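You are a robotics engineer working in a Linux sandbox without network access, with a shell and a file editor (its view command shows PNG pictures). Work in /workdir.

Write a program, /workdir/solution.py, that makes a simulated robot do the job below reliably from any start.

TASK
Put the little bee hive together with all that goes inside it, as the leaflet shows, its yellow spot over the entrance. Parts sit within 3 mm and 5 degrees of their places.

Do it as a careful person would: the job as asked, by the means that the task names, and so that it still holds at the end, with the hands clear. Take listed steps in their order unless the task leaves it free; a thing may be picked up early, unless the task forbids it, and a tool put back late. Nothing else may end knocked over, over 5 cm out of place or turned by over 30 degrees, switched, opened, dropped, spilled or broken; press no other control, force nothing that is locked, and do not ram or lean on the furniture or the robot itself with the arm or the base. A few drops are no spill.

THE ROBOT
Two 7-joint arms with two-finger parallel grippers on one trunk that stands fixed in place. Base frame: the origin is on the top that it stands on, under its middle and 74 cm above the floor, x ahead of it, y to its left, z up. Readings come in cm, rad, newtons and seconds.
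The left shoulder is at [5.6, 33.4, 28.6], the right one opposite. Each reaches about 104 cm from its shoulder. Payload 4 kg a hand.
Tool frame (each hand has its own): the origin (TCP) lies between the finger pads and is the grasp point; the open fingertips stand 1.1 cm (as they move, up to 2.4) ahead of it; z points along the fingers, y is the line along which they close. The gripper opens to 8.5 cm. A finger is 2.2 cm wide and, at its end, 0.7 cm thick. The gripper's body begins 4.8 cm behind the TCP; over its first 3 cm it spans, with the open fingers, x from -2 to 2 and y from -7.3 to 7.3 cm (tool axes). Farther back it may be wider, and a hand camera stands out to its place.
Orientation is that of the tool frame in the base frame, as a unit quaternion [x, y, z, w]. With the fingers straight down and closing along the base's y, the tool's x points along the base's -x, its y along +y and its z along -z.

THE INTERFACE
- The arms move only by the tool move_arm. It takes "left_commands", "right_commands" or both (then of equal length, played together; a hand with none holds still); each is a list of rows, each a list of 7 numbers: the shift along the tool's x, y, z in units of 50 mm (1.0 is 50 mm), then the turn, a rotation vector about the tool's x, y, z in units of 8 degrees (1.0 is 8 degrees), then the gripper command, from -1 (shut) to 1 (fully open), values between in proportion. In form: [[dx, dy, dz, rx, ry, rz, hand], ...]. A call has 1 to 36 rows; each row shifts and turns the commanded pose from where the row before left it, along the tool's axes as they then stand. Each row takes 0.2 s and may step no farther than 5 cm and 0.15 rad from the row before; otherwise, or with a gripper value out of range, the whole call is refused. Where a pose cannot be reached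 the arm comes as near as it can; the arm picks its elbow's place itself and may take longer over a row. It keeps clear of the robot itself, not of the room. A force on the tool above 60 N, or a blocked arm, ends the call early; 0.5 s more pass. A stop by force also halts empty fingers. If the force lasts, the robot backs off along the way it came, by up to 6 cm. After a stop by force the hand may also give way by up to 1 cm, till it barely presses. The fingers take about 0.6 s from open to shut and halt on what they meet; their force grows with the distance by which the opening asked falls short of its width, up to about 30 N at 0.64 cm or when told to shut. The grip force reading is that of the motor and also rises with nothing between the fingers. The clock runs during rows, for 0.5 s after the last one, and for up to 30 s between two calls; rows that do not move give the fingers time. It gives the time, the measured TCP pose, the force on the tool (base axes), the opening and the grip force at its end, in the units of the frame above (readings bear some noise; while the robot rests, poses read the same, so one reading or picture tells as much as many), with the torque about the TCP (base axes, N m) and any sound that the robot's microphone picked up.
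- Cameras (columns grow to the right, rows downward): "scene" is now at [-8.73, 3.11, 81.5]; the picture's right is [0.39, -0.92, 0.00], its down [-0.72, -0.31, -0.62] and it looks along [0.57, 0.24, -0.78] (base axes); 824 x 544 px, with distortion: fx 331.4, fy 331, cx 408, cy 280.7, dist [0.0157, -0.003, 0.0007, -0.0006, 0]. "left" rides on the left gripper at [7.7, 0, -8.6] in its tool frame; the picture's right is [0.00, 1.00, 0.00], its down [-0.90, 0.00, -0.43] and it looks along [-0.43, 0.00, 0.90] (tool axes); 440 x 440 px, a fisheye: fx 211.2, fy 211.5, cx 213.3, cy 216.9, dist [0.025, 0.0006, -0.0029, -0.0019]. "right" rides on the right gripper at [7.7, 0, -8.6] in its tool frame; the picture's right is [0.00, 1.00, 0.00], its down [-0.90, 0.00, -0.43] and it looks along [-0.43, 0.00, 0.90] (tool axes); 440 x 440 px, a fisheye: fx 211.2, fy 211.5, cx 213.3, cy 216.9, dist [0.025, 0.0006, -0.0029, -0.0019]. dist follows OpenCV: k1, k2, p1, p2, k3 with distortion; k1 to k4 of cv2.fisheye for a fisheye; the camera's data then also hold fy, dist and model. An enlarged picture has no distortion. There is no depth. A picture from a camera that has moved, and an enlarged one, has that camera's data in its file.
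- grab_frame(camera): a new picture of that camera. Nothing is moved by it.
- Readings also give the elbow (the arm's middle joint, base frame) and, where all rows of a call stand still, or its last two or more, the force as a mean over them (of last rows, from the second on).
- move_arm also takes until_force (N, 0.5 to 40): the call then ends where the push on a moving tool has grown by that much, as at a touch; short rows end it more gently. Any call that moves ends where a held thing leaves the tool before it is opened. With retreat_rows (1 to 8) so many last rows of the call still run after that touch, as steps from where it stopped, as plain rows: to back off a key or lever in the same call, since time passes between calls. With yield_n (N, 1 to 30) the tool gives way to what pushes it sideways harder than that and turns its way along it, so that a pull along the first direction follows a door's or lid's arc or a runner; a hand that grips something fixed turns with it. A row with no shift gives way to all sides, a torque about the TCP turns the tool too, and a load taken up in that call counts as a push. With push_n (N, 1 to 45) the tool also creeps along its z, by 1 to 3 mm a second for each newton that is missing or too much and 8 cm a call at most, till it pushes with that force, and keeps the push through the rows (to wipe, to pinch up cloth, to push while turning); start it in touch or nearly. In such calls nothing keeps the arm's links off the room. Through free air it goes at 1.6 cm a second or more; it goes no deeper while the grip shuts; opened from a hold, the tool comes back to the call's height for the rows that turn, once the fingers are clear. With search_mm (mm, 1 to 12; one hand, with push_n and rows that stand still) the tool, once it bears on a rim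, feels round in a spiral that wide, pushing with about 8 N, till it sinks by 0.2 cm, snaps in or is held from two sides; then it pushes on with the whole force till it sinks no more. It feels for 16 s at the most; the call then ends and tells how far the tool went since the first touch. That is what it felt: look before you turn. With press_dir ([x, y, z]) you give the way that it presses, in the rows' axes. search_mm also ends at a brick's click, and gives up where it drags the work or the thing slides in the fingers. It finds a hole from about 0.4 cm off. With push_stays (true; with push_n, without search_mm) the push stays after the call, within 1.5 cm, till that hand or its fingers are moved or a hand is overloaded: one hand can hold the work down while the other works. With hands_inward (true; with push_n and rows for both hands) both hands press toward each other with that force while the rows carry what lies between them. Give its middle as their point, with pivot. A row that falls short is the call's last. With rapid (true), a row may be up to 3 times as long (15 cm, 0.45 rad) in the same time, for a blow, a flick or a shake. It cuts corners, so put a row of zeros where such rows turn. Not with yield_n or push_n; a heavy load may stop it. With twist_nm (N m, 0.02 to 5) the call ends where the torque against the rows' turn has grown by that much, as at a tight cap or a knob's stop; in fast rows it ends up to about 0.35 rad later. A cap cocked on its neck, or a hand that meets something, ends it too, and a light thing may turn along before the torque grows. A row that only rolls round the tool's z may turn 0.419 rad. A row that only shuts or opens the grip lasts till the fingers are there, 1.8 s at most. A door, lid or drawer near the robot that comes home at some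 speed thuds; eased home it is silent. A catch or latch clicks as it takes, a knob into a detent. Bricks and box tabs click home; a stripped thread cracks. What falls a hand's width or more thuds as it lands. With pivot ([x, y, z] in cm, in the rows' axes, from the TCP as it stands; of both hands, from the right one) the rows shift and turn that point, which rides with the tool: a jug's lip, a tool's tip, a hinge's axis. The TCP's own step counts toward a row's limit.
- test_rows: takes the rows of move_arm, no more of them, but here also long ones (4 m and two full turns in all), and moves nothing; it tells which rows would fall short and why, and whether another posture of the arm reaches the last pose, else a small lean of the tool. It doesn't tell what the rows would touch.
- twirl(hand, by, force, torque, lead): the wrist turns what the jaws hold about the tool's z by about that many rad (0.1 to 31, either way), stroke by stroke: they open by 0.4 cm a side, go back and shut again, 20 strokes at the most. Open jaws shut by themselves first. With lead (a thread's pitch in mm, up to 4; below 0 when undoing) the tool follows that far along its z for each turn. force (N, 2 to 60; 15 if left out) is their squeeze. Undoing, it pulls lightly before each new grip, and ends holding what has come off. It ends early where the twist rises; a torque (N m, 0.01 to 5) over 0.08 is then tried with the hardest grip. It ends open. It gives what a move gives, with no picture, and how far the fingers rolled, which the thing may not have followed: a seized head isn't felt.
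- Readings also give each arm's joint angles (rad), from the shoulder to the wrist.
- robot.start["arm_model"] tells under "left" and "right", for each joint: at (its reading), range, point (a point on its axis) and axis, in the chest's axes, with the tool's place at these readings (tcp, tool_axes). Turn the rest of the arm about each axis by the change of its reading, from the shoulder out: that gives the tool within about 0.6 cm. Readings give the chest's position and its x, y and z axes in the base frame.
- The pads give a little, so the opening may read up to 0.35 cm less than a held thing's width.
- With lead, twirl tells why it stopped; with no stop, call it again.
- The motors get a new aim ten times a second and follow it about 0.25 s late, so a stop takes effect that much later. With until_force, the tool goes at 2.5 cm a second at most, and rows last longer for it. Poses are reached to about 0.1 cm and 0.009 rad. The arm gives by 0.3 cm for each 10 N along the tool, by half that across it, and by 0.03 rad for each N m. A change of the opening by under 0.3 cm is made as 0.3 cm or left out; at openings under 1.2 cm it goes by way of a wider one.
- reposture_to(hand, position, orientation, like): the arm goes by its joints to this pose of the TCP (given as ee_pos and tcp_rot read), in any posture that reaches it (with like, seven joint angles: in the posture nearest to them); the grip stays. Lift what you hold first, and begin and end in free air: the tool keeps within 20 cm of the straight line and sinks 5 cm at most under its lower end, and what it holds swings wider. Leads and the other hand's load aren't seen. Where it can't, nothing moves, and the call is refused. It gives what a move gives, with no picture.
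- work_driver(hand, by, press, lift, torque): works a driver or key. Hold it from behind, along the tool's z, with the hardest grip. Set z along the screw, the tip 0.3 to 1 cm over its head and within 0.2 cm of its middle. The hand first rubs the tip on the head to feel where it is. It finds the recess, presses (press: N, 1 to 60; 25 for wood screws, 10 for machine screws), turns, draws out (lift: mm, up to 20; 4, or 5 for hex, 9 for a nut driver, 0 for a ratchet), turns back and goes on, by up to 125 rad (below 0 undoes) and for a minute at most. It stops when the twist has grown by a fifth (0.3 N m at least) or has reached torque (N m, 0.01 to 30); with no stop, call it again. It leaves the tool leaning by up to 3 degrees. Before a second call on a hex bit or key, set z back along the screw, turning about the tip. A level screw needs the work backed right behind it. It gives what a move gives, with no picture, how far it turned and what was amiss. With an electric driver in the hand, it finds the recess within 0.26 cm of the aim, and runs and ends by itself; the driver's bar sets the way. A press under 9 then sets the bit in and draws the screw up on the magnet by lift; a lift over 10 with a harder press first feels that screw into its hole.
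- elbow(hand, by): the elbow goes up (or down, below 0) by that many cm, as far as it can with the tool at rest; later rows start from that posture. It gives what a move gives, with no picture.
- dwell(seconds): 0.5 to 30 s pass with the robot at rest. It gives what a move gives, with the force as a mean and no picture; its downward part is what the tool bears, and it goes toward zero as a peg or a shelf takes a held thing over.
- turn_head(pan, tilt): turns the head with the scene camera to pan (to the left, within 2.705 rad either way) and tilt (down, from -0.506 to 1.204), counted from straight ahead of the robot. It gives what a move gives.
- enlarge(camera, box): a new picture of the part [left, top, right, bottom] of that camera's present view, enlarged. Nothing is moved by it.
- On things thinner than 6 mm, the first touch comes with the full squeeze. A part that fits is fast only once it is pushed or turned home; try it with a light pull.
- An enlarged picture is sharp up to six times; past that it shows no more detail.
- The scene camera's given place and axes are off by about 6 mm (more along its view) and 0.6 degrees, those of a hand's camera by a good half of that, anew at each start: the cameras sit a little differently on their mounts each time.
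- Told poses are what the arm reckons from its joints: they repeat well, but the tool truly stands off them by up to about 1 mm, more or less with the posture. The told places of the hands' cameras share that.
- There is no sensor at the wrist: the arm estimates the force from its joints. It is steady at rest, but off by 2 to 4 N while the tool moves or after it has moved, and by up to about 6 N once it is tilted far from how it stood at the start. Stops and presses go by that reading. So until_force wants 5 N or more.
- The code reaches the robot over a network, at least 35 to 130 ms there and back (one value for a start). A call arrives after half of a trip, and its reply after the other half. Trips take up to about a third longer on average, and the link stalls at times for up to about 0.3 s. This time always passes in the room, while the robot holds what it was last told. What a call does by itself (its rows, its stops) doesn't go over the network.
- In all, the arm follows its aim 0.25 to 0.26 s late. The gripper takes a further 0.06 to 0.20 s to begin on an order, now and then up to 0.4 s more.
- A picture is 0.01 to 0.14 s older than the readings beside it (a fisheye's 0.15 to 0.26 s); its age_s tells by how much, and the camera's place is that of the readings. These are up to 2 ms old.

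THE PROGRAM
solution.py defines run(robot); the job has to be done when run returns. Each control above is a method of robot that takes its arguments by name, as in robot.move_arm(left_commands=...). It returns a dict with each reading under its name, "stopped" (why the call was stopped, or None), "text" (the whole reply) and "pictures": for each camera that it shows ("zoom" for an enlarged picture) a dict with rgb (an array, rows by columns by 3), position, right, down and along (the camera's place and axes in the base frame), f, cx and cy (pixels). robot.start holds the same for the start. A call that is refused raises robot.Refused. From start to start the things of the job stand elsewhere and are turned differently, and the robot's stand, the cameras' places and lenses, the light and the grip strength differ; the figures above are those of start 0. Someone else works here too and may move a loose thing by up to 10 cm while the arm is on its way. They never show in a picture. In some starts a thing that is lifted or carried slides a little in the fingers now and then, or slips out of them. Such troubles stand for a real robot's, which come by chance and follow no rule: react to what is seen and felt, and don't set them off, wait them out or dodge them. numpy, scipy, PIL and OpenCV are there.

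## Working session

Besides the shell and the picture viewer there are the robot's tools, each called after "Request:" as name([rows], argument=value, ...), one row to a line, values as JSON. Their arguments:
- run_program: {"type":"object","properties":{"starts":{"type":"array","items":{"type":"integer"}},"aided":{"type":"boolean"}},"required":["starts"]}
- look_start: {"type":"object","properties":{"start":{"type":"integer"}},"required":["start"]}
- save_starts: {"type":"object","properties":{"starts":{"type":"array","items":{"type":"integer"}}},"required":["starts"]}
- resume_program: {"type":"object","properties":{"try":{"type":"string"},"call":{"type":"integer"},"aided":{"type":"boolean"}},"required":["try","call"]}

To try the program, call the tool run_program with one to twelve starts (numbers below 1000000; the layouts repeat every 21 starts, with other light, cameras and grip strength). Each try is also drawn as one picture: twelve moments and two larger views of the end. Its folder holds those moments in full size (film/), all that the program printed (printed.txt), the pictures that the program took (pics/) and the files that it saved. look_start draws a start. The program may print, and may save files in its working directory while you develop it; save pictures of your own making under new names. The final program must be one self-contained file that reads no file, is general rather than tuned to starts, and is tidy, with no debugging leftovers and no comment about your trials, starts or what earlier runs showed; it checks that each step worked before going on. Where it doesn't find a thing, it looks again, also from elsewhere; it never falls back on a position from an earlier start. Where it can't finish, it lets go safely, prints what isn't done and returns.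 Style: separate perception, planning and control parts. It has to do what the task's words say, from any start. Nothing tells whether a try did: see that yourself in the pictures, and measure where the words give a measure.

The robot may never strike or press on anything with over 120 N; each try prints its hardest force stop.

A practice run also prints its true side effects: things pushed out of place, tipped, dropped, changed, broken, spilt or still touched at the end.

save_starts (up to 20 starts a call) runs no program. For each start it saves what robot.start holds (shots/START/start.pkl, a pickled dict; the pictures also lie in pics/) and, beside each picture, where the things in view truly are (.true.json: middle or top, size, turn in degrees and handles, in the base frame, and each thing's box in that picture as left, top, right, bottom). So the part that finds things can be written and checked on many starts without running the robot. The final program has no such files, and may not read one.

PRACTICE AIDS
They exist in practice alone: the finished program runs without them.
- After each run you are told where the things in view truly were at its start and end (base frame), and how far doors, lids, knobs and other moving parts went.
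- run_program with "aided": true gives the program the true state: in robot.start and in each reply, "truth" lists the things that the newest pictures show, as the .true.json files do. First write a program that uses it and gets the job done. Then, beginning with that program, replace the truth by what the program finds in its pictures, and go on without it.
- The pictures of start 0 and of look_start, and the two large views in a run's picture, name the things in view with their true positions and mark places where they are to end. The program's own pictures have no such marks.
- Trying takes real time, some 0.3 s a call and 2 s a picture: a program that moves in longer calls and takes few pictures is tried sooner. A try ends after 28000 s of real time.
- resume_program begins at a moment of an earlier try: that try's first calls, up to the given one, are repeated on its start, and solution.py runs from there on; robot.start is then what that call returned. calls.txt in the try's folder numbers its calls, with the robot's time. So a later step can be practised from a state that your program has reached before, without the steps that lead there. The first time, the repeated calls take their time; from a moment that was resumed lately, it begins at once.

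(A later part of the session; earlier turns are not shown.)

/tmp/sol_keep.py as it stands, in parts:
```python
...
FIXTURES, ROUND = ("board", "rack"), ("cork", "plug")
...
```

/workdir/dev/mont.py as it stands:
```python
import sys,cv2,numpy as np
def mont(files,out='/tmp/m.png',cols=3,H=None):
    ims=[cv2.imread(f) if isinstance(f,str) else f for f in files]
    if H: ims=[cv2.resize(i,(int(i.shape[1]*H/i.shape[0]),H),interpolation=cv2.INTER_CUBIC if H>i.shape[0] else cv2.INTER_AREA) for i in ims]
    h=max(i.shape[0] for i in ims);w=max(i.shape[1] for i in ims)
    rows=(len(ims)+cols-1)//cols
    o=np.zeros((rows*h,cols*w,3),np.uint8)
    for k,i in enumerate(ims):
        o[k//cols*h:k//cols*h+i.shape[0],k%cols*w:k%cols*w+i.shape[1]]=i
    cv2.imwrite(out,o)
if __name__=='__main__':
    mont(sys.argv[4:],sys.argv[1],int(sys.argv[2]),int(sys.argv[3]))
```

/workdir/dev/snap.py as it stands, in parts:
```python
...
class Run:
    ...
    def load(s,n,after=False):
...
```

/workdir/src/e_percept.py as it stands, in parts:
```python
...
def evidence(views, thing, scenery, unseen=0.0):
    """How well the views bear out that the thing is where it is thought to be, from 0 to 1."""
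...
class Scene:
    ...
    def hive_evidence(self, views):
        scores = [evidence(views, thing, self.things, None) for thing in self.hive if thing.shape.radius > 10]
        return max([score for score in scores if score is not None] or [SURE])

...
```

Request:
run_program(starts=[2000,2001,2002,2003,2004,2005,2006,2007], aided=true)

```text
start 2000: the program ran to its end; ended at 1355 s after 671 calls; force stops 0; side effects: hv roof was dropped, not set down; hv feeder was dropped, not set down; hv crown was dropped, not set down; picture: runs/029_start2000/film.png
truly, at the start (base frame, cm): entrance block middle [69.5, 8.5, 1.6], turned 90.0 degrees; hive body middle [49.5, -14.0, 5.9], turned 90.0 degrees; wax frame middle [66.5, -26.0, 6.0], turned 90.0 degrees; wax frame middle [66.5, -21.0, 6.0], turned 90.0 degrees; wax frame middle [66.5, -16.0, 6.0], turned 90.0 degrees; wax frame middle [66.5, -11.0, 6.0], turned 90.0 degrees; queen excluder middle [66.5, -6.0, 7.0], turned 90.0 degrees; frame feeder middle [67.0, 29.0, 4.7], turned 90.0 degrees; fondant block middle [68.0, 0.5, 4.3], turned 90.0 degrees; crown board middle [67.0, 45.0, 2.8], turned 90.0 degrees; queen cell plug middle [69.5, 17.0, 3.0], turned 90.0 degrees; feed hole cork middle [69.5, 22.2, 2.0], turned 90.0 degrees; hive roof middle [50.0, 42.0, 4.5], turned 90.0 degrees; hive leaflet middle [29.5, 23.2, 13.3], turned 95.0 degrees; hive floor middle [53.2, 13.0, 2.7], turned 90.0 degrees; hive board middle [58.0, 13.0, 1.8], turned 90.0 degrees
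truly, at the end (base frame, cm): hive body middle [52.0, 13.0, 8.5], turned 90.0 degrees; hive roof middle [51.9, 13.0, 16.3], turned 90.0 degrees; hive leaflet middle [29.5, 23.2, 13.3], turned 95.0 degrees; hive floor middle [53.3, 13.0, 2.7], turned 90.0 degrees; hive board middle [58.0, 13.0, 1.8], turned 90.0 degrees
The hive is together.
t 1355 pics 335 cpu 443
103 INJECT block 3 at [63.58, 8.53, 9.12]
118 found block [68.6   8.58  1.6 ] [-0.  -0.  -0.3] rr [-0.   -0.02  0.  ]
194 INJECT body 5 at [44.12, -8.63, 17.18]
214 found body [ 48.93 -10.9    5.9 ] [ 0.  -0.   0.2] rr [-0.07  0.    0.  ]
285 INJECT excluder 4 at [65.6, -5.96, 28.47]
304 found excluder [66.13 -6.04  6.95] [  0.    0.  179.5] rr [-0.17 -0.04 -0.05]
427 INJECT frame 7 at [65.7, -14.78, 27.79]
438 found frame [ 66.21 -17.65   5.91] [20.6  0.  -0.2] rr [-0.19  0.05  0.01]
525 INJECT frame 1 at [63.64, -16.56, 17.85]
546 found frame [ 65.67 -19.06   6.53] [41.  40.8 11.1] rr [-0.13  0.04 -0.07]
621 Setback pick the part is not where it was
645 found frame [ 67.49 -20.     4.  ] [-63.4  88.2 -90.2] rr [-0.21 -0.    0.1 ]
684 found frame [ 67.55 -19.88   4.  ] [-63.2  88.3 -90.4] rr [-0.15  0.02  0.1 ]
753 handed over frame
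800 INJECT feeder 7 at [65.07, 27.71, 25.03]
816 found feeder [66.53 28.7   4.65] [   0.     0.  -178.6] rr [-0.07  0.   -0.05]
907 found fondant [67.78  0.46  4.3 ] [   0.    -0.  -179.9] rr [-0.12 -0.04 -0.  ]
991 INJECT crown 6 at [60.79, 44.69, 21.39]
1005 found crown [66.17 45.01  2.75] [-0.   0.  -0.2] rr [-0.03  0.01 -0.05]
1085 INJECT cork 2 at [69.42, 22.1, 13.34]
1100 found cork [69.4  22.14  1.95] [-0. -0. -0.] rr [-0.1  -0.06 -0.05]
1174 INJECT plug 5 at [69.43, 16.97, 23.09]
1193 found plug [69.24 17.12  3.03] [ 5.7  3.1 -0.2] rr [-0.26  0.12  0.03]
1271 INJECT roof 11 at [50.29, 36.82, 27.7]
1285 found roof [50.13 39.41  4.5 ] [-0.  0.  0.] rr [-0.07  0.01  0.  ]

start 2001: the program ran to its end; ended at 1512 s after 739 calls; force stops 0; side effects: none; picture: runs/029_start2001/film.png
truly, at the start (base frame, cm): entrance block middle [69.5, 13.5, 1.6], turned 90.0 degrees; hive body middle [49.5, -9.0, 5.9], turned 90.0 degrees; wax frame middle [66.5, -21.0, 6.0], turned 90.0 degrees; wax frame middle [66.5, -16.0, 6.0], turned 90.0 degrees; wax frame middle [66.5, -11.0, 6.0], turned 90.0 degrees; wax frame middle [66.5, -6.0, 6.0], turned 90.0 degrees; queen excluder middle [66.5, -1.0, 7.0], turned 90.0 degrees; frame feeder middle [67.0, 34.0, 4.7], turned 90.0 degrees; fondant block middle [68.0, 5.5, 4.3], turned 90.0 degrees; crown board middle [67.0, 50.0, 2.8], turned 90.0 degrees; queen cell plug middle [69.5, 22.0, 3.0], turned 90.0 degrees; feed hole cork middle [69.5, 27.2, 2.0], turned 90.0 degrees; hive roof middle [50.0, 47.0, 4.5], turned 90.0 degrees; hive leaflet middle [28.5, 23.7, 13.3], turned 84.0 degrees; hive floor middle [53.3, 18.0, 2.7], turned 90.0 degrees; hive board middle [58.0, 18.0, 1.8], turned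 90.0 degrees
truly, at the end (base frame, cm): hive body middle [51.9, 17.9, 8.5], turned 90.0 degrees; crown board middle [51.9, 17.6, 15.4], turned 91.0 degrees; queen cell plug middle [52.1, 14.9, 14.7], turned 99.0 degrees; feed hole cork middle [51.9, 22.7, 16.3], turned 78.0 degrees; hive roof middle [49.7, 38.3, 6.2], turned 89.0 degrees; hive leaflet middle [28.5, 23.7, 13.3], turned 84.0 degrees; hive floor middle [53.2, 17.9, 2.7], turned 90.0 degrees; hive board middle [58.0, 18.0, 1.8], turned 90.0 degrees
Not in place: roof.
t 1512 pics 360 cpu 536
94 INJECT block 1 at [68.61, 13.5, 9.13]
109 found block [69.43 13.5   1.6 ] [-0.  -0.  -0.4] rr [ 0.13 -0.   -0.  ]
195 INJECT body 9 at [45.16, 7.36, 17.13]
214 found body [49.97  2.8   7.56] [ 8.2 -2.9  3. ] rr [ 0.07 -0.    0.06]
286 INJECT excluder 4 at [65.89, -1.18, 28.42]
304 found excluder [66.54 -1.14  6.95] [-0.  -0.  -0.4] rr [ 0.04 -0.04 -0.05]
475 INJECT frame 8 at [64.97, -13.54, 27.89]
486 found frame [ 65.68 -14.54   8.3 ] [-0.1  0.  -0.2] rr [-0.02 -0.04 -0.1 ]
612 INJECT feeder 1 at [67.09, 33.95, 16.56]
627 found feeder [67.03 33.99  4.65] [  -0.     0.  -179.7] rr [ 0.03  0.09 -0.05]
700 INJECT fondant 2 at [67.88, 5.49, 19.63]
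723 found fondant [67.86  5.43  4.3 ] [-0.   0.  -1.5] rr [ 0.06 -0.07 -0.  ]
813 INJECT crown 7 at [60.53, 48.96, 21.33]
827 found crown [66.65 50.09  2.75] [ 0.  -0.   0.3] rr [ 0.05  0.09 -0.05]
905 INJECT cork 9 at [67.76, 26.69, 23.23]
920 found cork [68.92 27.04  1.95] [-0. -0. -0.] rr [ 0.02  0.04 -0.05]
972 found cork [69.01 26.98  1.95] [-0. -0. -0.] rr [ 0.11  0.08 -0.05]
1047 INJECT plug 5 at [69.48, 22.01, 23.16]
1057 found plug [69.6  21.96  2.92] [-1.6 -0.9 -0. ] rr [ 0.1  -0.04 -0.08]
1137 INJECT roof 10 at [49.47, 36.36, 27.7]
1156 found roof [49.37 38.39  6.24] [-10.    0.3  -0.9] rr [-0.03 -0.01  0.04]
1203 INJECT cork 2 at [50.93, 22.86, 24.16]
1222 found cork [48.45 22.9  15.79] [-1.4  0.1  0. ] rr [ 0.05 -0.   -0.51]
1294 INJECT plug 0 at [52.03, 14.93, 23.22]
1304 found plug [52.14 14.82 14.65] [-0.6 -0.2 -0. ] rr [ 0.04 -0.08 -0.05]
1336 INJECT roof 2 at [49.46, 39.18, 20.12]
1356 found roof [49.7  38.41  6.26] [-10.    0.3  -1.2] 0 err [0.   0.01 0.06]
1398 found plug [52.12 14.87 14.67] [-0.3  0.2  0. ] rr [ 0.02 -0.03 -0.03]
1433 INJECT roof 1 at [49.87, 39.09, 17.35]
1447 found roof [49.69 38.21  6.29] [-10.    0.3  -1. ] rr [-0.01 -0.09  0.09]
1493 found plug [52.06 14.86 14.68] [ 0.1  0.4 -0. ] rr [-0.04 -0.04 -0.02]

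start 2002: the program ran to its end; ended at 1395 s after 721 calls; force stops 0; side effects: hv candy was dropped, not set down; hv roof was dropped, not set down; hv feeder was dropped, not set down; picture: runs/029_start2002/film.png
truly, at the start (base frame, cm): entrance block middle [69.5, 13.5, 1.6], turned 90.0 degrees; hive body middle [49.5, -9.0, 5.9], turned 90.0 degrees; wax frame middle [66.5, -21.0, 6.0], turned 90.0 degrees; wax frame middle [66.5, -16.0, 6.0], turned 90.0 degrees; wax frame middle [66.5, -11.0, 6.0], turned 90.0 degrees; wax frame middle [66.5, -6.0, 6.0], turned 90.0 degrees; queen excluder middle [66.5, -1.0, 7.0], turned 90.0 degrees; frame feeder middle [67.0, 34.0, 4.7], turned 90.0 degrees; fondant block middle [68.0, 5.5, 4.3], turned 90.0 degrees; crown board middle [67.0, 50.0, 2.8], turned 90.0 degrees; queen cell plug middle [69.5, 22.0, 3.0], turned 90.0 degrees; feed hole cork middle [69.5, 27.2, 2.0], turned 90.0 degrees; hive roof middle [50.0, 47.0, 4.5], turned 90.0 degrees; hive leaflet middle [29.7, 23.4, 13.3], turned 94.0 degrees; hive floor middle [53.3, 18.0, 2.7], turned 90.0 degrees; hive board middle [58.0, 18.0, 1.8], turned 90.0 degrees
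truly, at the end (base frame, cm): hive body middle [52.0, 17.9, 8.5], turned 90.0 degrees; hive roof middle [52.0, 18.0, 16.3], turned 90.0 degrees; hive leaflet middle [29.7, 23.4, 13.3], turned 94.0 degrees; hive floor middle [53.3, 18.0, 2.7], turned 90.0 degrees; hive board middle [58.0, 18.0, 1.8], turned 90.0 degrees
The hive is together.
t 1395 pics 350 cpu 456
96 INJECT block 5 at [58.72, 13.56, 9.13]
110 found block [61.6  13.51  2.79] [-0.3 -4.1  1.6] rr [ 0.1  -0.09 -0.01]
188 INJECT body 2 at [43.76, -8.74, 17.24]
200 found body [48.92 -9.19  5.9 ] [ 0. -0. -0.] rr [ 0.02 -0.09  0.  ]
268 INJECT excluder 2 at [65.91, -1.22, 23.78]
286 found excluder [66.39 -1.15  6.95] [ -0.    0.  179.6] rr [-0.01 -0.15 -0.05]
329 found excluder [67.08 -1.23  6.95] [   0.     0.  -179.6] rr [-0.02 -0.13 -0.05]
408 INJECT frame 3 at [65.92, -6.13, 25.18]
423 found frame [66.4  -1.48  3.47] [-90.1  -0.3   0.2] rr [-0.   -0.18 -0.03]
540 INJECT frame 13 at [60.54, -7.82, 27.89]
558 found frame [54.25 -2.58  1.6 ] [-76.2 -57.   57.1] rr [ 0.05 -0.18 -0.  ]
617 handed over frame
671 INJECT frame 1 at [61.9, -2.54, 13.21]
686 found frame [66.23 -1.44  3.5 ] [-89.8  -0.8   0.6] rr [ 0.03 -0.14 -0.  ]
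745 handed over frame
794 INJECT feeder 8 at [62.72, 33.84, 25.02]
809 found feeder [64.74 35.45  4.65] [   0.     0.  -174.5] rr [ 0.04 -0.05 -0.05]
880 INJECT fondant 5 at [67.69, 5.33, 25.06]
904 found fondant [67.5   5.28  4.3 ] [  -0.    -0.  -176.8] rr [ 0.   -0.22 -0.  ]
989 INJECT crown 3 at [60.91, 50.03, 18.59]
1003 found crown [66.47 50.02  2.75] [ 0.  -0.   0.2] rr [-0.03  0.02 -0.05]
1082 INJECT cork 2 at [69.59, 27.07, 13.26]
1097 found cork [69.45 27.15  1.95] [ 0. -0.  0.] rr [-0.05 -0.05 -0.05]
1170 INJECT plug 10 at [65.68, 20.44, 25.22]
1190 found plug [68.69 21.37  5.38] [ 0.8 -0.7  0. ] rr [-0.01 -0.03 -0.02]
1265 INJECT roof 12 at [50.66, 39.44, 27.77]
1280 found roof [50.55 42.73  4.5 ] [  0.   -0.  179.6] 0 err [0.05 0.03 0.  ]
1328 found roof [50.62 42.73  4.5 ] [  0.   -0.  179.7] rr [ 0.02 -0.07  0.  ]

start 2003: the program ran to its end; ended at 1883 s after 817 calls; force stops 0; side effects: hv feeder was dropped, not set down; hv roof was dropped, not set down; hv crown was dropped, not set down; hv candy was dropped, not set down; picture: runs/029_start2003/film.png
truly, at the start (base frame, cm): entrance block middle [69.5, 8.5, 1.6], turned 90.0 degrees; hive body middle [49.5, -14.0, 5.9], turned 90.0 degrees; wax frame middle [66.5, -26.0, 6.0], turned 90.0 degrees; wax frame middle [66.5, -21.0, 6.0], turned 90.0 degrees; wax frame middle [66.5, -16.0, 6.0], turned 90.0 degrees; wax frame middle [66.5, -11.0, 6.0], turned 90.0 degrees; queen excluder middle [66.5, -6.0, 7.0], turned 90.0 degrees; frame feeder middle [67.0, 29.0, 4.7], turned 90.0 degrees; fondant block middle [68.0, 0.5, 4.3], turned 90.0 degrees; crown board middle [67.0, 45.0, 2.8], turned 90.0 degrees; queen cell plug middle [69.5, 17.0, 3.0], turned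 90.0 degrees; feed hole cork middle [69.5, 22.2, 2.0], turned 90.0 degrees; hive roof middle [50.0, 42.0, 4.5], turned 90.0 degrees; hive leaflet middle [29.3, 21.5, 13.3], turned 90.0 degrees; hive floor middle [53.2, 13.0, 2.7], turned 90.0 degrees; hive board middle [58.0, 13.0, 1.8], turned 90.0 degrees
truly, at the end (base frame, cm): hive body middle [52.1, 13.0, 8.5], turned 90.0 degrees; wax frame middle [66.5, -14.4, 5.9], turned 90.0 degrees; crown board middle [52.1, 13.1, 15.4], turned 90.0 degrees; queen cell plug middle [52.2, 10.4, 14.7], turned 80.0 degrees; feed hole cork middle [52.1, 18.1, 15.7], turned 89.0 degrees; hive roof middle [50.1, 36.6, 4.5], turned 93.0 degrees; hive leaflet middle [29.3, 21.5, 13.3], turned 90.0 degrees; hive floor middle [53.3, 13.0, 2.7], turned 90.0 degrees; hive board middle [58.0, 13.0, 1.8], turned 90.0 degrees
 1883 pics 398 cpu 705
96 INJECT block 4 at [60.79, 8.56, 9.02]
110 found block [64.35  8.31  1.6 ] [ 0.  -0.   0.4] rr [-0.05 -0.09  0.  ]
205 INJECT body 9 at [45.32, 2.25, 17.21]
218 found body [50.22 -2.25  7.55] [ 8.1 -2.8  4.1] rr [ 0.12 -0.05  0.05]
287 INJECT excluder 2 at [66.14, -6.15, 23.71]
305 #28 trace_hive True [-0.06 -0.05 -0.  ]
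305 found excluder [66.28 -6.14  6.95] [  0.    0.  179.6] rr [ 0.08 -0.14 -0.05]
384 INJECT frame 3 at [66.3, -11.12, 25.04]
394 #40 trace_hive True [-0.06 -0.08 -0.  ]
394 found frame [ 66.83 -12.76   5.9 ] [20.2  0.2  0.2] rr [ 0.13 -0.16  0.  ]
427 Setback grasp the part is not between the fingers
442 found frame [ 66.81 -12.75   5.89] [  -0.2   31.6 -177. ] rr [ 0.11 -0.15 -0.01]
468 Setback grasp the part is not between the fingers
488 found frame [ 66.8  -11.09   5.95] [-0.   0.   0.4] rr [ 0.1  -0.09 -0.05]
512 Setback grasp the part is not between the fingers
523 found frame [ 66.82 -11.12   5.95] [-0.   0.   0.4] rr [ 0.12 -0.12 -0.05]
549 Setback grasp the part is not between the fingers
565 found frame [ 66.61 -14.48   5.9 ] [   0.2  -31.4 -177. ] rr [ 0.11 -0.08  0.  ]
597 Setback grasp the fingers did not close on the part
616 found frame [ 66.68 -14.48   5.82] [   0.6  -31.4 -176.9] rr [ 0.18 -0.08 -0.08]
616 Impasse build_in the frame could not be brought to its seat
616 SKIP frame
650 Setback grasp the fingers did not close on the part
664 found frame [ 66.77 -11.13   5.95] [  -0.    -0.  -179.6] rr [ 0.07 -0.23 -0.05]
697 INJECT frame 10 at [63.85, -14.92, 27.72]
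712 found frame [ 64.68 -15.18   8.04] [-24.6  -0.9  -3.5] rr [ 0.08 -0.18  0.04]
788 INJECT frame 3 at [66.54, -26.17, 25.11]
807 #80 trace_hive True [-0.19  0.03  0.  ]
807 found frame [ 64.81 -28.89   6.92] [  29.1   49.9 -168.2] rr [ 0.11 -0.19  0.02]
863 no plan
863 shove frame ('left', array([59.57, -9.76,  7.84]), array([64.17, -9.76,  7.84]))
910 found frame [ 70.33 -11.18   5.95] [  -0.    -0.  -179.5] rr [ 0.03 -0.08 -0.05]
910  plan right [ 48.03 -24.29   0.9 ] [  0. -15.   1.] [ -0. -15.  -0.] w 1.4 open 3.4
946 INJECT frame 3 at [74.27, -11.16, 23.64]
961 #93 trace_hive True [-0.08 -0.06  0.  ]
961 found frame [ 71.02 -11.15   5.95] [0.  0.  0.5] rr [ 0.02 -0.15 -0.05]
1042 INJECT feeder 4 at [66.86, 28.82, 24.19]
1061 found feeder [66.79 28.77  4.65] [   0.     0.  -179.1] rr [-0.01 -0.13 -0.05]
1143 INJECT fondant 5 at [67.52, 0.42, 25.19]
1153 found fondant [68.21  0.35  4.3 ] [  -0.    -0.  -176.7] rr [ 0.11 -0.15 -0.  ]

start 2004: the program ran to its end; ended at 1557 s after 690 calls; force stops 0; side effects: hv crown was dropped, not set down; hv candy was dropped, not set down; hv roof was dropped, not set down; picture: runs/029_start2004/film.png
truly, at the start (base frame, cm): entrance block middle [69.5, 13.5, 1.6], turned 90.0 degrees; hive body middle [49.5, -9.0, 5.9], turned 90.0 degrees; wax frame middle [66.5, -21.0, 6.0], turned 90.0 degrees; wax frame middle [66.5, -16.0, 6.0], turned 90.0 degrees; wax frame middle [66.5, -11.0, 6.0], turned 90.0 degrees; wax frame middle [66.5, -6.0, 6.0], turned 90.0 degrees; queen excluder middle [66.5, -1.0, 7.0], turned 90.0 degrees; frame feeder middle [67.0, 34.0, 4.7], turned 90.0 degrees; fondant block middle [68.0, 5.5, 4.3], turned 90.0 degrees; crown board middle [67.0, 50.0,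 2.8], turned 90.0 degrees; queen cell plug middle [69.5, 22.0, 3.0], turned 90.0 degrees; feed hole cork middle [69.5, 27.2, 2.0], turned 90.0 degrees; hive roof middle [50.0, 47.0, 4.5], turned 90.0 degrees; hive leaflet middle [28.3, 26.0, 13.3], turned 84.0 degrees; hive floor middle [53.3, 18.0, 2.7], turned 90.0 degrees; hive board middle [58.0, 18.0, 1.8], turned 90.0 degrees
truly, at the end (base frame, cm): hive body middle [52.0, 18.0, 8.5], turned 90.0 degrees; wax frame middle [66.5, -12.7, 5.9], turned 90.0 degrees; wax frame middle [66.4, -7.9, 6.0], turned 90.0 degrees; hive roof middle [51.9, 18.0, 16.3], turned 90.0 degrees; hive leaflet middle [28.3, 26.0, 13.3], turned 84.0 degrees; hive floor middle [53.3, 18.0, 2.7], turned 90.0 degrees; hive board middle [58.0, 18.0, 1.8], turned 90.0 degrees
The hive is together.
t 1557 pics 345 cpu 565
104 INJECT block 1 at [68.73, 13.35, 9.03]
117 found block [69.62 13.38  1.6 ] [-0.  -0.  -0.3] rr [ 0.02 -0.12  0.  ]
195 INJECT body 6 at [44.42, -1.13, 17.15]
215 found body [49.11 -4.99  5.9 ] [ 0.  -0.  -0.5] rr [ 0.01  0.01 -0.  ]
285 INJECT excluder 1 at [65.8, -1.08, 20.85]
304 found excluder [66.51 -1.01  6.95] [-0. -0. -0.] rr [ 0.01 -0.01 -0.05]
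385 INJECT frame 7 at [65.18, -4.84, 27.9]
395 found frame [66.49 -7.47  6.5 ] [16.1  3.1 -5.4] 7 err [0.19 0.73 0.4 ]
426 Setback grasp the part is not between the fingers
442 found frame [65.76 -7.53  6.68] [17.8 -0.   0.2] rr [-0.64  0.57  0.58]
469 Setback grasp the part is not between the fingers
488 found frame [ 66.5  -16.07   5.95] [ -0.   0. 180.] rr [ 0.   -0.07 -0.05]
523 Setback grasp the part is not between the fingers
534 found frame [ 66.48 -16.09   5.95] [  0.   0. 180.] rr [-0.02 -0.09 -0.05]
570 Setback grasp the part is not between the fingers
585 found frame [ 66.47 -12.71   5.89] [ -0.  -31.4 177.2] rr [-0.03 -0.01 -0.01]
621 Setback grasp the part is not between the fingers
640 found frame [66.35 -7.93  6.06] [23.8 -0.1  0. ] rr [-0.05 -0.03 -0.04]
640 Impasse build_in the frame could not be brought to its seat
640 SKIP frame
673 INJECT frame 7 at [65.57, -20.0, 27.97]
683 found frame [ 66.39 -24.6    2.77] [115.3   0.    0.1] rr [-0.01  0.   -0.03]
754 handed over frame
782 no plan
782 shove frame None
808 found frame [ 66.48 -12.68   5.87] [ -0.2 -31.4 177.2] rr [-0.02  0.02 -0.03]
808 no plan
808 shove frame None
842 found frame [ 66.5  -12.65   5.86] [ -0.2 -31.6 177.2] rr [ 0.    0.05 -0.04]
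842 no plan
842 shove frame None
868 found frame [ 66.52 -12.71   5.83] [ -0.1 -31.7 177.1] rr [ 0.02 -0.01 -0.07]
868 no plan
868 Impasse build_in no plan twice
868 SKIP frame
868 no plan
868 shove frame ('right', array([ 73.65, -17.43,   7.84]), array([ 60.05, -17.43,   7.84]))
934 found frame [ 53.96 -15.65   5.95] [ -0.   0. 177.] rr [-0.04 -0.05 -0.05]
1014 INJECT feeder 2 at [66.96, 33.86, 19.53]
1033 found feeder [66.88 33.9   4.65] [   0.     0.  -179.9] rr [-0.02  0.   -0.05]

start 2005: the program ran to its end; ended at 1225 s after 655 calls; force stops 0; side effects: hv feeder was dropped, not set down; hv crown was dropped, not set down; hv roof was dropped, not set down; picture: runs/029_start2005/film.png
truly, at the start (base frame, cm): entrance block middle [69.5, 8.5, 1.6], turned 90.0 degrees; hive body middle [49.5, -14.0, 5.9], turned 90.0 degrees; wax frame middle [66.5, -26.0, 6.0], turned 90.0 degrees; wax frame middle [66.5, -21.0, 6.0], turned 90.0 degrees; wax frame middle [66.5, -16.0, 6.0], turned 90.0 degrees; wax frame middle [66.5, -11.0, 6.0], turned 90.0 degrees; queen excluder middle [66.5, -6.0, 7.0], turned 90.0 degrees; frame feeder middle [67.0, 29.0, 4.7], turned 90.0 degrees; fondant block middle [68.0, 0.5, 4.3], turned 90.0 degrees; crown board middle [67.0, 45.0, 2.8], turned 90.0 degrees; queen cell plug middle [69.5, 17.0, 3.0], turned 90.0 degrees; feed hole cork middle [69.5, 22.2, 2.0], turned 90.0 degrees; hive roof middle [50.0, 42.0, 4.5], turned 90.0 degrees; hive leaflet middle [28.2, 22.1, 13.3], turned 94.0 degrees; hive floor middle [53.3, 13.0, 2.7], turned 90.0 degrees; hive board middle [58.0, 13.0, 1.8], turned 90.0 degrees
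truly, at the end (base frame, cm): hive body middle [52.0, 13.0, 8.5], turned 90.0 degrees; hive roof middle [52.0, 13.1, 16.3], turned 90.0 degrees; hive leaflet middle [28.2, 22.1, 13.3], turned 94.0 degrees; hive floor middle [53.3, 13.0, 2.7], turned 90.0 degrees; hive board middle [58.0, 13.0, 1.8], turned 90.0 degrees
The hive is together.
t 1225 pics 324 cpu 403
93 INJECT block 2 at [66.46, 8.51, 9.01]
106 found block [68.98  8.31  1.6 ] [   0.    0. -179.] rr [ 0.08 -0.09  0.  ]
183 INJECT body 9 at [45.3, 2.32, 17.21]
195 found body [50.93 -1.85  7.69] [10.3  0.7 -7.1] rr [ 0.03 -0.05  0.09]
261 INJECT excluder 7 at [65.31, -4.94, 29.24]
279 found excluder [66.46 -6.18  6.95] [-0. -0.  0.] rr [ 0.06 -0.18 -0.05]
363 INJECT frame 8 at [64.87, -8.41, 27.89]
373 found frame [65.78 -9.87  8.32] [0.  0.2 0.4] rr [ 0.08 -0.17 -0.08]
447 INJECT frame 5 at [66.52, -16.17, 27.77]
462 found frame [ 65.94 -14.51   5.85] [  -0.2  -31.7 -177.1] rr [ 0.04 -0.11 -0.05]
578 INJECT frame 8 at [65.53, -23.65, 27.76]
596 #68 trace_hive True [-0.1   0.12  0.  ]
596 found frame [ 68.53 -28.93   6.99] [33.2 21.8 -2.5] rr [ 0.03 -0.13 -0.01]
686 INJECT feeder 9 at [60.89, 27.25, 25.0]
697 found feeder [62.87 29.01  4.65] [ 0.  -0.   1.5] rr [ 0.07  0.01 -0.05]
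775 INJECT fondant 3 at [67.59, 0.36, 22.45]
789 found fondant [68.21  0.37  4.3 ] [-0.   0.  -0.5] rr [ 0.11 -0.13 -0.  ]
867 INJECT crown 11 at [56.92, 36.71, 21.39]
890 found crown [63.94 39.57  2.75] [ 0.  -0.  -0.1] rr [-0.06 -0.03 -0.05]
963 INJECT cork 4 at [69.45, 22.18, 18.81]
973 found cork [69.69 21.96  1.95] [-0. -0. -0.] rr [-0.01 -0.04 -0.05]
1046 INJECT plug 4 at [69.42, 16.93, 20.74]
1061 found plug [69.45 16.79  3.07] [-4.3  1.1  0. ] rr [-0.05 -0.21  0.07]
1135 INJECT roof 10 at [50.21, 38.9, 27.72]
1158 found roof [50.12 41.23  4.5 ] [0. 0. 0.] 0 err [0.02 0.03 0.  ]

start 2006: the program ran to its end; ended at 1251 s after 624 calls; force stops 0; side effects: hv crown was dropped, not set down; hv roof was dropped, not set down; hv feeder was dropped, not set down; picture: runs/029_start2006/film.png
truly, at the start (base frame, cm): entrance block middle [69.5, 13.5, 1.6], turned 90.0 degrees; hive body middle [49.5, -9.0, 5.9], turned 90.0 degrees; wax frame middle [66.5, -21.0, 6.0], turned 90.0 degrees; wax frame middle [66.5, -16.0, 6.0], turned 90.0 degrees; wax frame middle [66.5, -11.0, 6.0], turned 90.0 degrees; wax frame middle [66.5, -6.0, 6.0], turned 90.0 degrees; queen excluder middle [66.5, -1.0, 7.0], turned 90.0 degrees; frame feeder middle [67.0, 34.0, 4.7], turned 90.0 degrees; fondant block middle [68.0, 5.5, 4.3], turned 90.0 degrees; crown board middle [67.0, 50.0, 2.8], turned 90.0 degrees; queen cell plug middle [69.5, 22.0, 3.0], turned 90.0 degrees; feed hole cork middle [69.5, 27.2, 2.0], turned 90.0 degrees; hive roof middle [50.0, 47.0, 4.5], turned 90.0 degrees; hive leaflet middle [29.6, 25.3, 13.3], turned 89.0 degrees; hive floor middle [53.3, 18.0, 2.7], turned 90.0 degrees; hive board middle [58.0, 18.0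, 1.8], turned 90.0 degrees
truly, at the end (base frame, cm): hive body middle [52.0, 18.0, 8.5], turned 90.0 degrees; queen excluder middle [52.0, -0.2, 1.1], turned -180.0 degrees; hive roof middle [52.1, 18.1, 16.3], turned 90.0 degrees; hive leaflet middle [29.6, 25.3, 13.3], turned 89.0 degrees; hive floor middle [53.3, 18.0, 2.7], turned 90.0 degrees; hive board middle [58.0, 18.0, 1.8], turned 90.0 degrees
The hive is together.
t 1251 pics 304 cpu 425
94 INJECT block 3 at [63.59, 13.51, 9.18]
107 found block [66.9  13.69  1.6 ] [   0.     0.  -179.3] rr [-0.   -0.01 -0.  ]
186 INJECT body 4 at [44.09, -5.88, 17.21]
198 found body [49.04 -8.16  5.9 ] [ 0.  -0.  -0.5] rr [ 0.04 -0.06 -0.  ]
264 INJECT excluder 11 at [60.14, 7.55, 29.35]
282 found excluder [52.33 -0.31  1.1 ] [-70.4 -67.5  67.5] rr [ 0.03 -0.21  0.  ]
282 no plan
282 shove excluder ('right', array([59.91,  3.85,  3.81]), array([55.93,  1.55,  3.81]))
324 found excluder [52.15 -0.34  1.1 ] [ 68.3 -70.7 -70.7] rr [ 0.05 -0.14  0.  ]
324 no plan
324 shove excluder ('right', array([59.72,  3.81,  3.81]), array([55.74,  1.51,  3.81]))
368 found excluder [52.12 -0.32  1.1 ] [ 68.4 -70.7 -70.7] rr [ 0.12 -0.12  0.  ]
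368 no plan
368 shove excluder ('right', array([59.69,  3.84,  3.81]), array([55.71,  1.54,  3.81]))
424 found excluder [52.1  -0.37  1.1 ] [ 68.4 -70.7 -70.7] rr [ 0.1  -0.17  0.  ]
424 no plan
424 Impasse build_in no plan twice
424 SKIP excluder
457 INJECT frame 5 at [66.02, -6.19, 27.95]
468 found frame [66.42 -6.17  5.95] [  -0.    -0.  -179.9] rr [ 0.02 -0.17 -0.05]
622 INJECT frame 2 at [66.52, -21.17, 22.34]
637 #60 trace_hive True [-0.12  0.17  0.  ]
637 found frame [ 66.79 -21.18   5.95] [-0.  -0.  -0.4] rr [-0.01 -0.08 -0.05]
717 INJECT feeder 8 at [63.13, 31.42, 25.08]
735 found feeder [64.98 36.88  4.87] [   1.2  -83.5 -158. ] rr [-0.02 -0.02  0.07]
814 INJECT fondant 1 at [67.68, 5.45, 16.68]
831 found fondant [68.03  5.38  4.3 ] [0.  0.  1.2] rr [ 0.03 -0.12 -0.  ]
889 unseated fondant [0.07 0.06 0.  ] tilt 4.2 turn 0.1
889 no plan
917 INJECT crown 9 at [58.97, 45.89, 21.34]
929 found crown [65.31 48.46  2.75] [ 0.  -0.   0.4] rr [-0.09 -0.04 -0.05]
998 INJECT cork 2 at [69.55, 27.17, 13.31]
1016 found cork [69.37 27.18  1.95] [ 0. -0.  0.] rr [-0.03 -0.02 -0.05]
1089 INJECT plug 6 at [69.4, 21.89, 24.58]
1100 found plug [69.37 21.97  3.01] [ 0.1  3.3 -0. ] rr [-0.13 -0.03  0.01]
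1175 INJECT roof 10 at [50.26, 43.97, 27.67]
1187 found roof [50.14 45.87  4.5 ] [ 0.   0.  -0.7] rr [-0.06 -0.03  0.  ]

start 2007: the program ran to its end; ended at 1531 s after 764 calls; force stops 0; side effects: hv roof was dropped, not set down; hv crown was dropped, not set down; hv feeder was dropped, not set down; hv candy was dropped, not set down; picture: runs/029_start2007/film.png
truly, at the start (base frame, cm): entrance block middle [69.5, 13.5, 1.6], turned 90.0 degrees; hive body middle [49.5, -9.0, 5.9], turned 90.0 degrees; wax frame middle [66.5, -21.0, 6.0], turned 90.0 degrees; wax frame middle [66.5, -16.0, 6.0], turned 90.0 degrees; wax frame middle [66.5, -11.0, 6.0], turned 90.0 degrees; wax frame middle [66.5, -6.0, 6.0], turned 90.0 degrees; queen excluder middle [66.5, -1.0, 7.0], turned 90.0 degrees; frame feeder middle [67.0, 34.0, 4.7], turned 90.0 degrees; fondant block middle [68.0, 5.5, 4.3], turned 90.0 degrees; crown board middle [67.0, 50.0, 2.8], turned 90.0 degrees; queen cell plug middle [69.5, 22.0, 3.0], turned 90.0 degrees; feed hole cork middle [69.5, 27.2, 2.0], turned 90.0 degrees; hive roof middle [50.0, 47.0, 4.5], turned 90.0 degrees; hive leaflet middle [28.2, 25.7, 13.3], turned 96.0 degrees; hive floor middle [53.3, 18.0, 2.7], turned 90.0 degrees; hive board middle [58.0, 18.0, 1.8], turned 90.0 degrees
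truly, at the end (base frame, cm): hive body middle [52.0, 17.9, 8.5], turned 90.0 degrees; crown board middle [52.1, 17.8, 15.4], turned 90.0 degrees; queen cell plug middle [52.0, 15.1, 14.7], turned 98.0 degrees; feed hole cork middle [52.1, 22.8, 15.7], turned 96.0 degrees; hive roof middle [50.1, 45.9, 4.5], turned 92.0 degrees; hive leaflet middle [28.2, 25.7, 13.3], turned 96.0 degrees; hive floor middle [53.3, 18.0, 2.7], turned 90.0 degrees; hive board middle [58.0, 18.0, 1.8], turned 90.0 degrees
Not in place: roof.
t 1531 pics 374 cpu 554
96 INJECT block 2 at [66.4, 13.56, 9.11]
110 found block [69.43 13.41  1.6 ] [ 0. -0.  1.] rr [-0.07  0.01  0.  ]
196 INJECT body 6 at [44.43, -1.22, 17.19]
209 found body [49.65 -4.64  5.9 ] [ 0.  -0.   0.3] rr [ 0.15 -0.04  0.  ]
289 INJECT excluder 7 at [65.15, 0.12, 29.31]
308 found excluder [66.48 -1.19  6.95] [-0.   0.   0.1] rr [ 0.08 -0.09 -0.05]
424 INJECT frame 9 at [63.78, -6.81, 27.93]
434 #48 trace_hive True [-0.07 -0.07 -0.  ]
434 found frame [65.76 -9.27  8.36] [  -0.3   -0.1 -179.2] rr [ 0.06 -0.07 -0.04]
509 INJECT frame 9 at [64.32, -12.04, 28.01]
524 #60 trace_hive True [-0.12 -0.03 -0.  ]
524 found frame [ 65.7  -13.92   8.34] [-0.   0.1  0.4] rr [ 0.1  -0.02 -0.06]
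602 INJECT frame 13 at [60.44, -7.71, 27.67]
620 found frame [ 62.27 -11.1    5.95] [  0.   -0.  177.9] rr [ 0.07 -0.1  -0.05]
700 INJECT feeder 5 at [66.97, 33.95, 25.03]
710 found feeder [67.02 33.92  4.65] [-0.  -0.   2.1] rr [-0.08  0.02 -0.05]
785 INJECT fondant 9 at [64.01, 9.57, 25.06]
800 found fondant [65.45  8.98  4.98] [-0.2  8.8 -1.9] rr [-0.05 -0.02 -0.02]
876 INJECT crown 9 at [58.87, 45.98, 21.43]
899 found crown [64.76 47.51  2.75] [-0.  -0.   0.5] rr [-0.14  0.01 -0.05]
971 INJECT cork 4 at [69.41, 27.17, 18.76]
981 found cork [69.47 26.66  1.95] [-0.  -0.  -0.1] rr [-0.03 -0.04 -0.05]
1054 INJECT plug 9 at [67.58, 21.16, 25.19]
1069 found plug [69.45 22.58  4.06] [-33.   33.5  84.6] rr [-0.15 -0.02  0.06]
1147 INJECT roof 10 at [50.23, 44.05, 27.76]
1171 found roof [49.9 45.8  4.5] [-0.   0.   1.1] 0 err [-0.1 -0.   0. ]
1214 INJECT plug 0 at [52.01, 15.18, 23.2]
1224 found plug [52.04 15.1  14.65] [-1.2  0.1  0. ] rr [-0.06 -0.1  -0.05]
1260 INJECT roof 5 at [49.92, 45.81, 25.59]
1273 found roof [49.98 45.89  4.5 ] [0. 0. 2.] rr [-0.12 -0.01 -0.  ]
1319 INJECT cork 1 at [51.94, 22.94, 21.15]
1338 found cork [51.88 22.39 16.03] [-17.4  19.8  81.4] rr [-0.12 -0.01  0.03]
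1414 INJECT plug 1 at [52.07, 15.05, 23.24]
1424 found plug [51.99 15.04 14.65] [-1.2  0.   0. ] rr [-0.01 -0.06 -0.05]
1462 INJECT roof 3 at [50.02, 45.94, 20.68]
1474 found roof [49.96 45.89  4.5 ] [0.  0.  2.3] rr [-0.14 -0.01  0.  ]
1514 found plug [52.02 15.05 14.64] [-1.7 -0.7 -0. ] rr [ 0.02 -0.05 -0.06]
```

```bash
cd /workdir; awk '$1>1135 && $1<1200' runs/029_start2001/log.txt | cut -c1-230; awk '$1>1385' runs/029_start2001/log.txt | cut -c1-200 | head -12; cat > /tmp/t5.py <<'E'
exec(open('/workdir/dev/snap.py').read().split("if __name__")[0])
for run in ('029_start%d'%k for k in range(2000,2008)):
    R=Run(run)
    for n,s in enumerate(R.snaps):
        if s['name']=='recover' and s['things'][s['thing']][0]=='roof':
            sc,V,t,d=R.load(n)
            out=[]
            for o in sc.hive:
                if o.kind in ROUND: out+=[o.kind,round(evidence(V,o,sc.things,1.),2),[round(evidence([v],o,sc.things,9),2) for v in V]]
            print(run,n,*out,'hive %.2f'%sc.hive_evidence(V))
E
OMP_NUM_THREADS=1 python3 /tmp/t5.py
```

```text
1136.7 !! INJECT roof 10 at [49.47, 36.36, 27.7]
1136.7 !! Setback go the part slipped out
1136.7  > back_off
1139.0  > search
1156.1   #130 recover True roof [49.37 38.39  6.24] [-10.    0.3  -0.9] moved [ -0.1    2.03 -14.5 ] ev 0.76 [0.82, 0.79, 0.6, 0.71]  true [49.4, 38.4, 6.2] y89.0 t10 err [-0.03 -0.01  0.04] cpu 39.2
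1156.1 !! found roof [49.37 38.39  6.24] [-10.    0.3  -0.9] rr [-0.03 -0.01  0.04]
1156.1 ===== cork
1156.1  plan left [51.97 22.91 14.6 ] [-1.  0.  0.] [ 0. -0. -0.] w 3.2 open 4.1000000000000005
1156.1  > pick
1190.2   #131 refresh cpu 0.1 [0.74 9.   0.64 0.71 0.88 0.82 9.   9.   9.   9.   9.   9.   0.5  9.   0.45 0.66]
1190.2   #132 confirm True cork [47.92 22.89 15.66] [ 1.4  0.3 -0.1] moved [ 0.05 -0.02 -0.01] ev 0.86 [0.85, 0.91, 0.81, 0.9]  true [47.9, 22.9, 16.3] y71.0 t180 err [ 0.02 -0.01 -0.64] cpu 1.3
1196.0    feel True [-0.02  0.01 -0.07] F [-0.5 -0.8 -1.1]
1196.0   #133 confirm True cork [47.92 22.88 15.63] [0.4 0.6 0.1] moved [-0.   -0.01 -0.03] ev 0.89 [0.88, 0.92]  true [47.9, 22.9, 16.3] y71.0 t180 err [ 0.02 -0.02 -0.67] cpu 0.7
1198.2  grasped 3.19 27.6 F [-0.5 -0.9 -1.1]
1198.2  > carry
1398.2   #150 recover True plug [52.12 14.87 14.67] [-0.3  0.2  0. ] moved [ 0.13 -0.15  0.14] ev 0.86 [0.86, 0.87, 0.82, 0.87]  true [52.1, 14.9, 14.7] y99.0 t0 err [ 0.02 -0.03 -0.03] cpu 13.1
1398.2 !! found plug [52.12 14.87 14.67] [-0.3  0.2  0. ] rr [ 0.02 -0.03 -0.03]
1398.2 ===== roof
1398.2  plan left [52.   17.66 12.7 ] [-10.   0.  89.] [ 0. -0. 90.] w 1.76 open 3.76
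1398.2  > pick
1420.6   #151 refresh cpu 0.1 [0.55 9.   0.58 0.68 0.9  0.83 9.   9.   9.   9.   9.   9.   0.7  9.   0.61 0.6 ]
1420.6   #152 confirm True roof [49.79 38.45  6.23] [-10.    0.3  -1.2] moved [ 0.09  0.04 -0.03] ev 0.84 [0.9, 0.86, 0.86, 0.8]  true [49.7, 38.4, 6.2] y89.0 t10 err [0.09 0.05 0.03] cpu 1.4
1427.1    feel True [-0.01 -0.13  0.01] F [0.  2.6 1.1]
1427.1   #153 confirm True roof [49.84 38.49  6.19] [-9.8  0.2 -1.1] moved [ 0.05  0.04 -0.04] ev 0.82 [0.8, 0.82]  true [49.7, 38.4, 6.2] y89.0 t10 err [ 0.14  0.09 -0.01] cpu 0.8
1429.3  grasped 1.8 27.8 F [-0.6  1.9  2.6]
1429.3  > carry
1430.7    feel True [0.02 0.1  0.06] F [ 0.4 -0.2 -3.6]
029_start2000 139 cork 0.6 [9, 9, 0.49, 0.78] plug 0.48 [9, 9, 0.48, 9] hive 0.69
029_start2001 130 cork 0.21 [0.08, 0.01, 0.32, 0.24] plug 0.35 [9, 9, 0.35, 9] hive 0.62
029_start2001 149 cork 0.57 [9, 0.6, 0.44, 0.69] plug 0.4 [9, 9, 0.4, 9] hive 0.53
029_start2001 154 cork 0.56 [9, 9, 0.44, 0.68] plug 0.41 [9, 9, 0.41, 9] hive 0.56
029_start2002 144 cork 0.76 [9, 9, 0.66, 0.85] plug 0.66 [9, 9, 0.66, 9] hive 0.84
029_start2002 148 cork 0.71 [9, 9, 0.63, 0.85] plug 0.67 [9, 9, 0.67, 9] hive 0.82
029_start2003 161 cork 0.54 [9, 0.57, 0.46, 0.61] plug 0.33 [9, 9, 0.33, 9] hive 0.51
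029_start2003 166 cork 0.56 [9, 9, 0.44, 0.68] plug 0.38 [9, 9, 0.38, 9] hive 0.61
029_start2003 171 cork 0.55 [9, 9, 0.46, 0.65] plug 0.37 [9, 9, 0.37, 9] hive 0.66
029_start2003 176 cork 0.53 [9, 9, 0.43, 0.63] plug 0.41 [9, 9, 0.41, 9] hive 0.49
029_start2004 142 cork 0.66 [9, 9, 0.66, 9] plug 0.71 [9, 9, 0.71, 9] hive 0.85
029_start2005 137 cork 0.76 [9, 9, 0.73, 0.84] plug 0.74 [9, 9, 0.74, 9] hive 0.86
029_start2006 127 cork 0.63 [9, 9, 0.58, 0.77] plug 0.71 [9, 9, 0.71, 9] hive 0.69
029_start2007 138 cork 0.46 [9, 9, 0.41, 0.54] plug 0.31 [9, 9, 0.31, 9] hive 0.62
029_start2007 146 cork 0.41 [9, 9, 0.46, 9] plug 0.31 [9, 9, 0.31, 9] hive 0.73
029_start2007 165 cork 0.47 [9, 9, 0.47, 9] plug 0.31 [9, 9, 0.31, 9] hive 0.85
```

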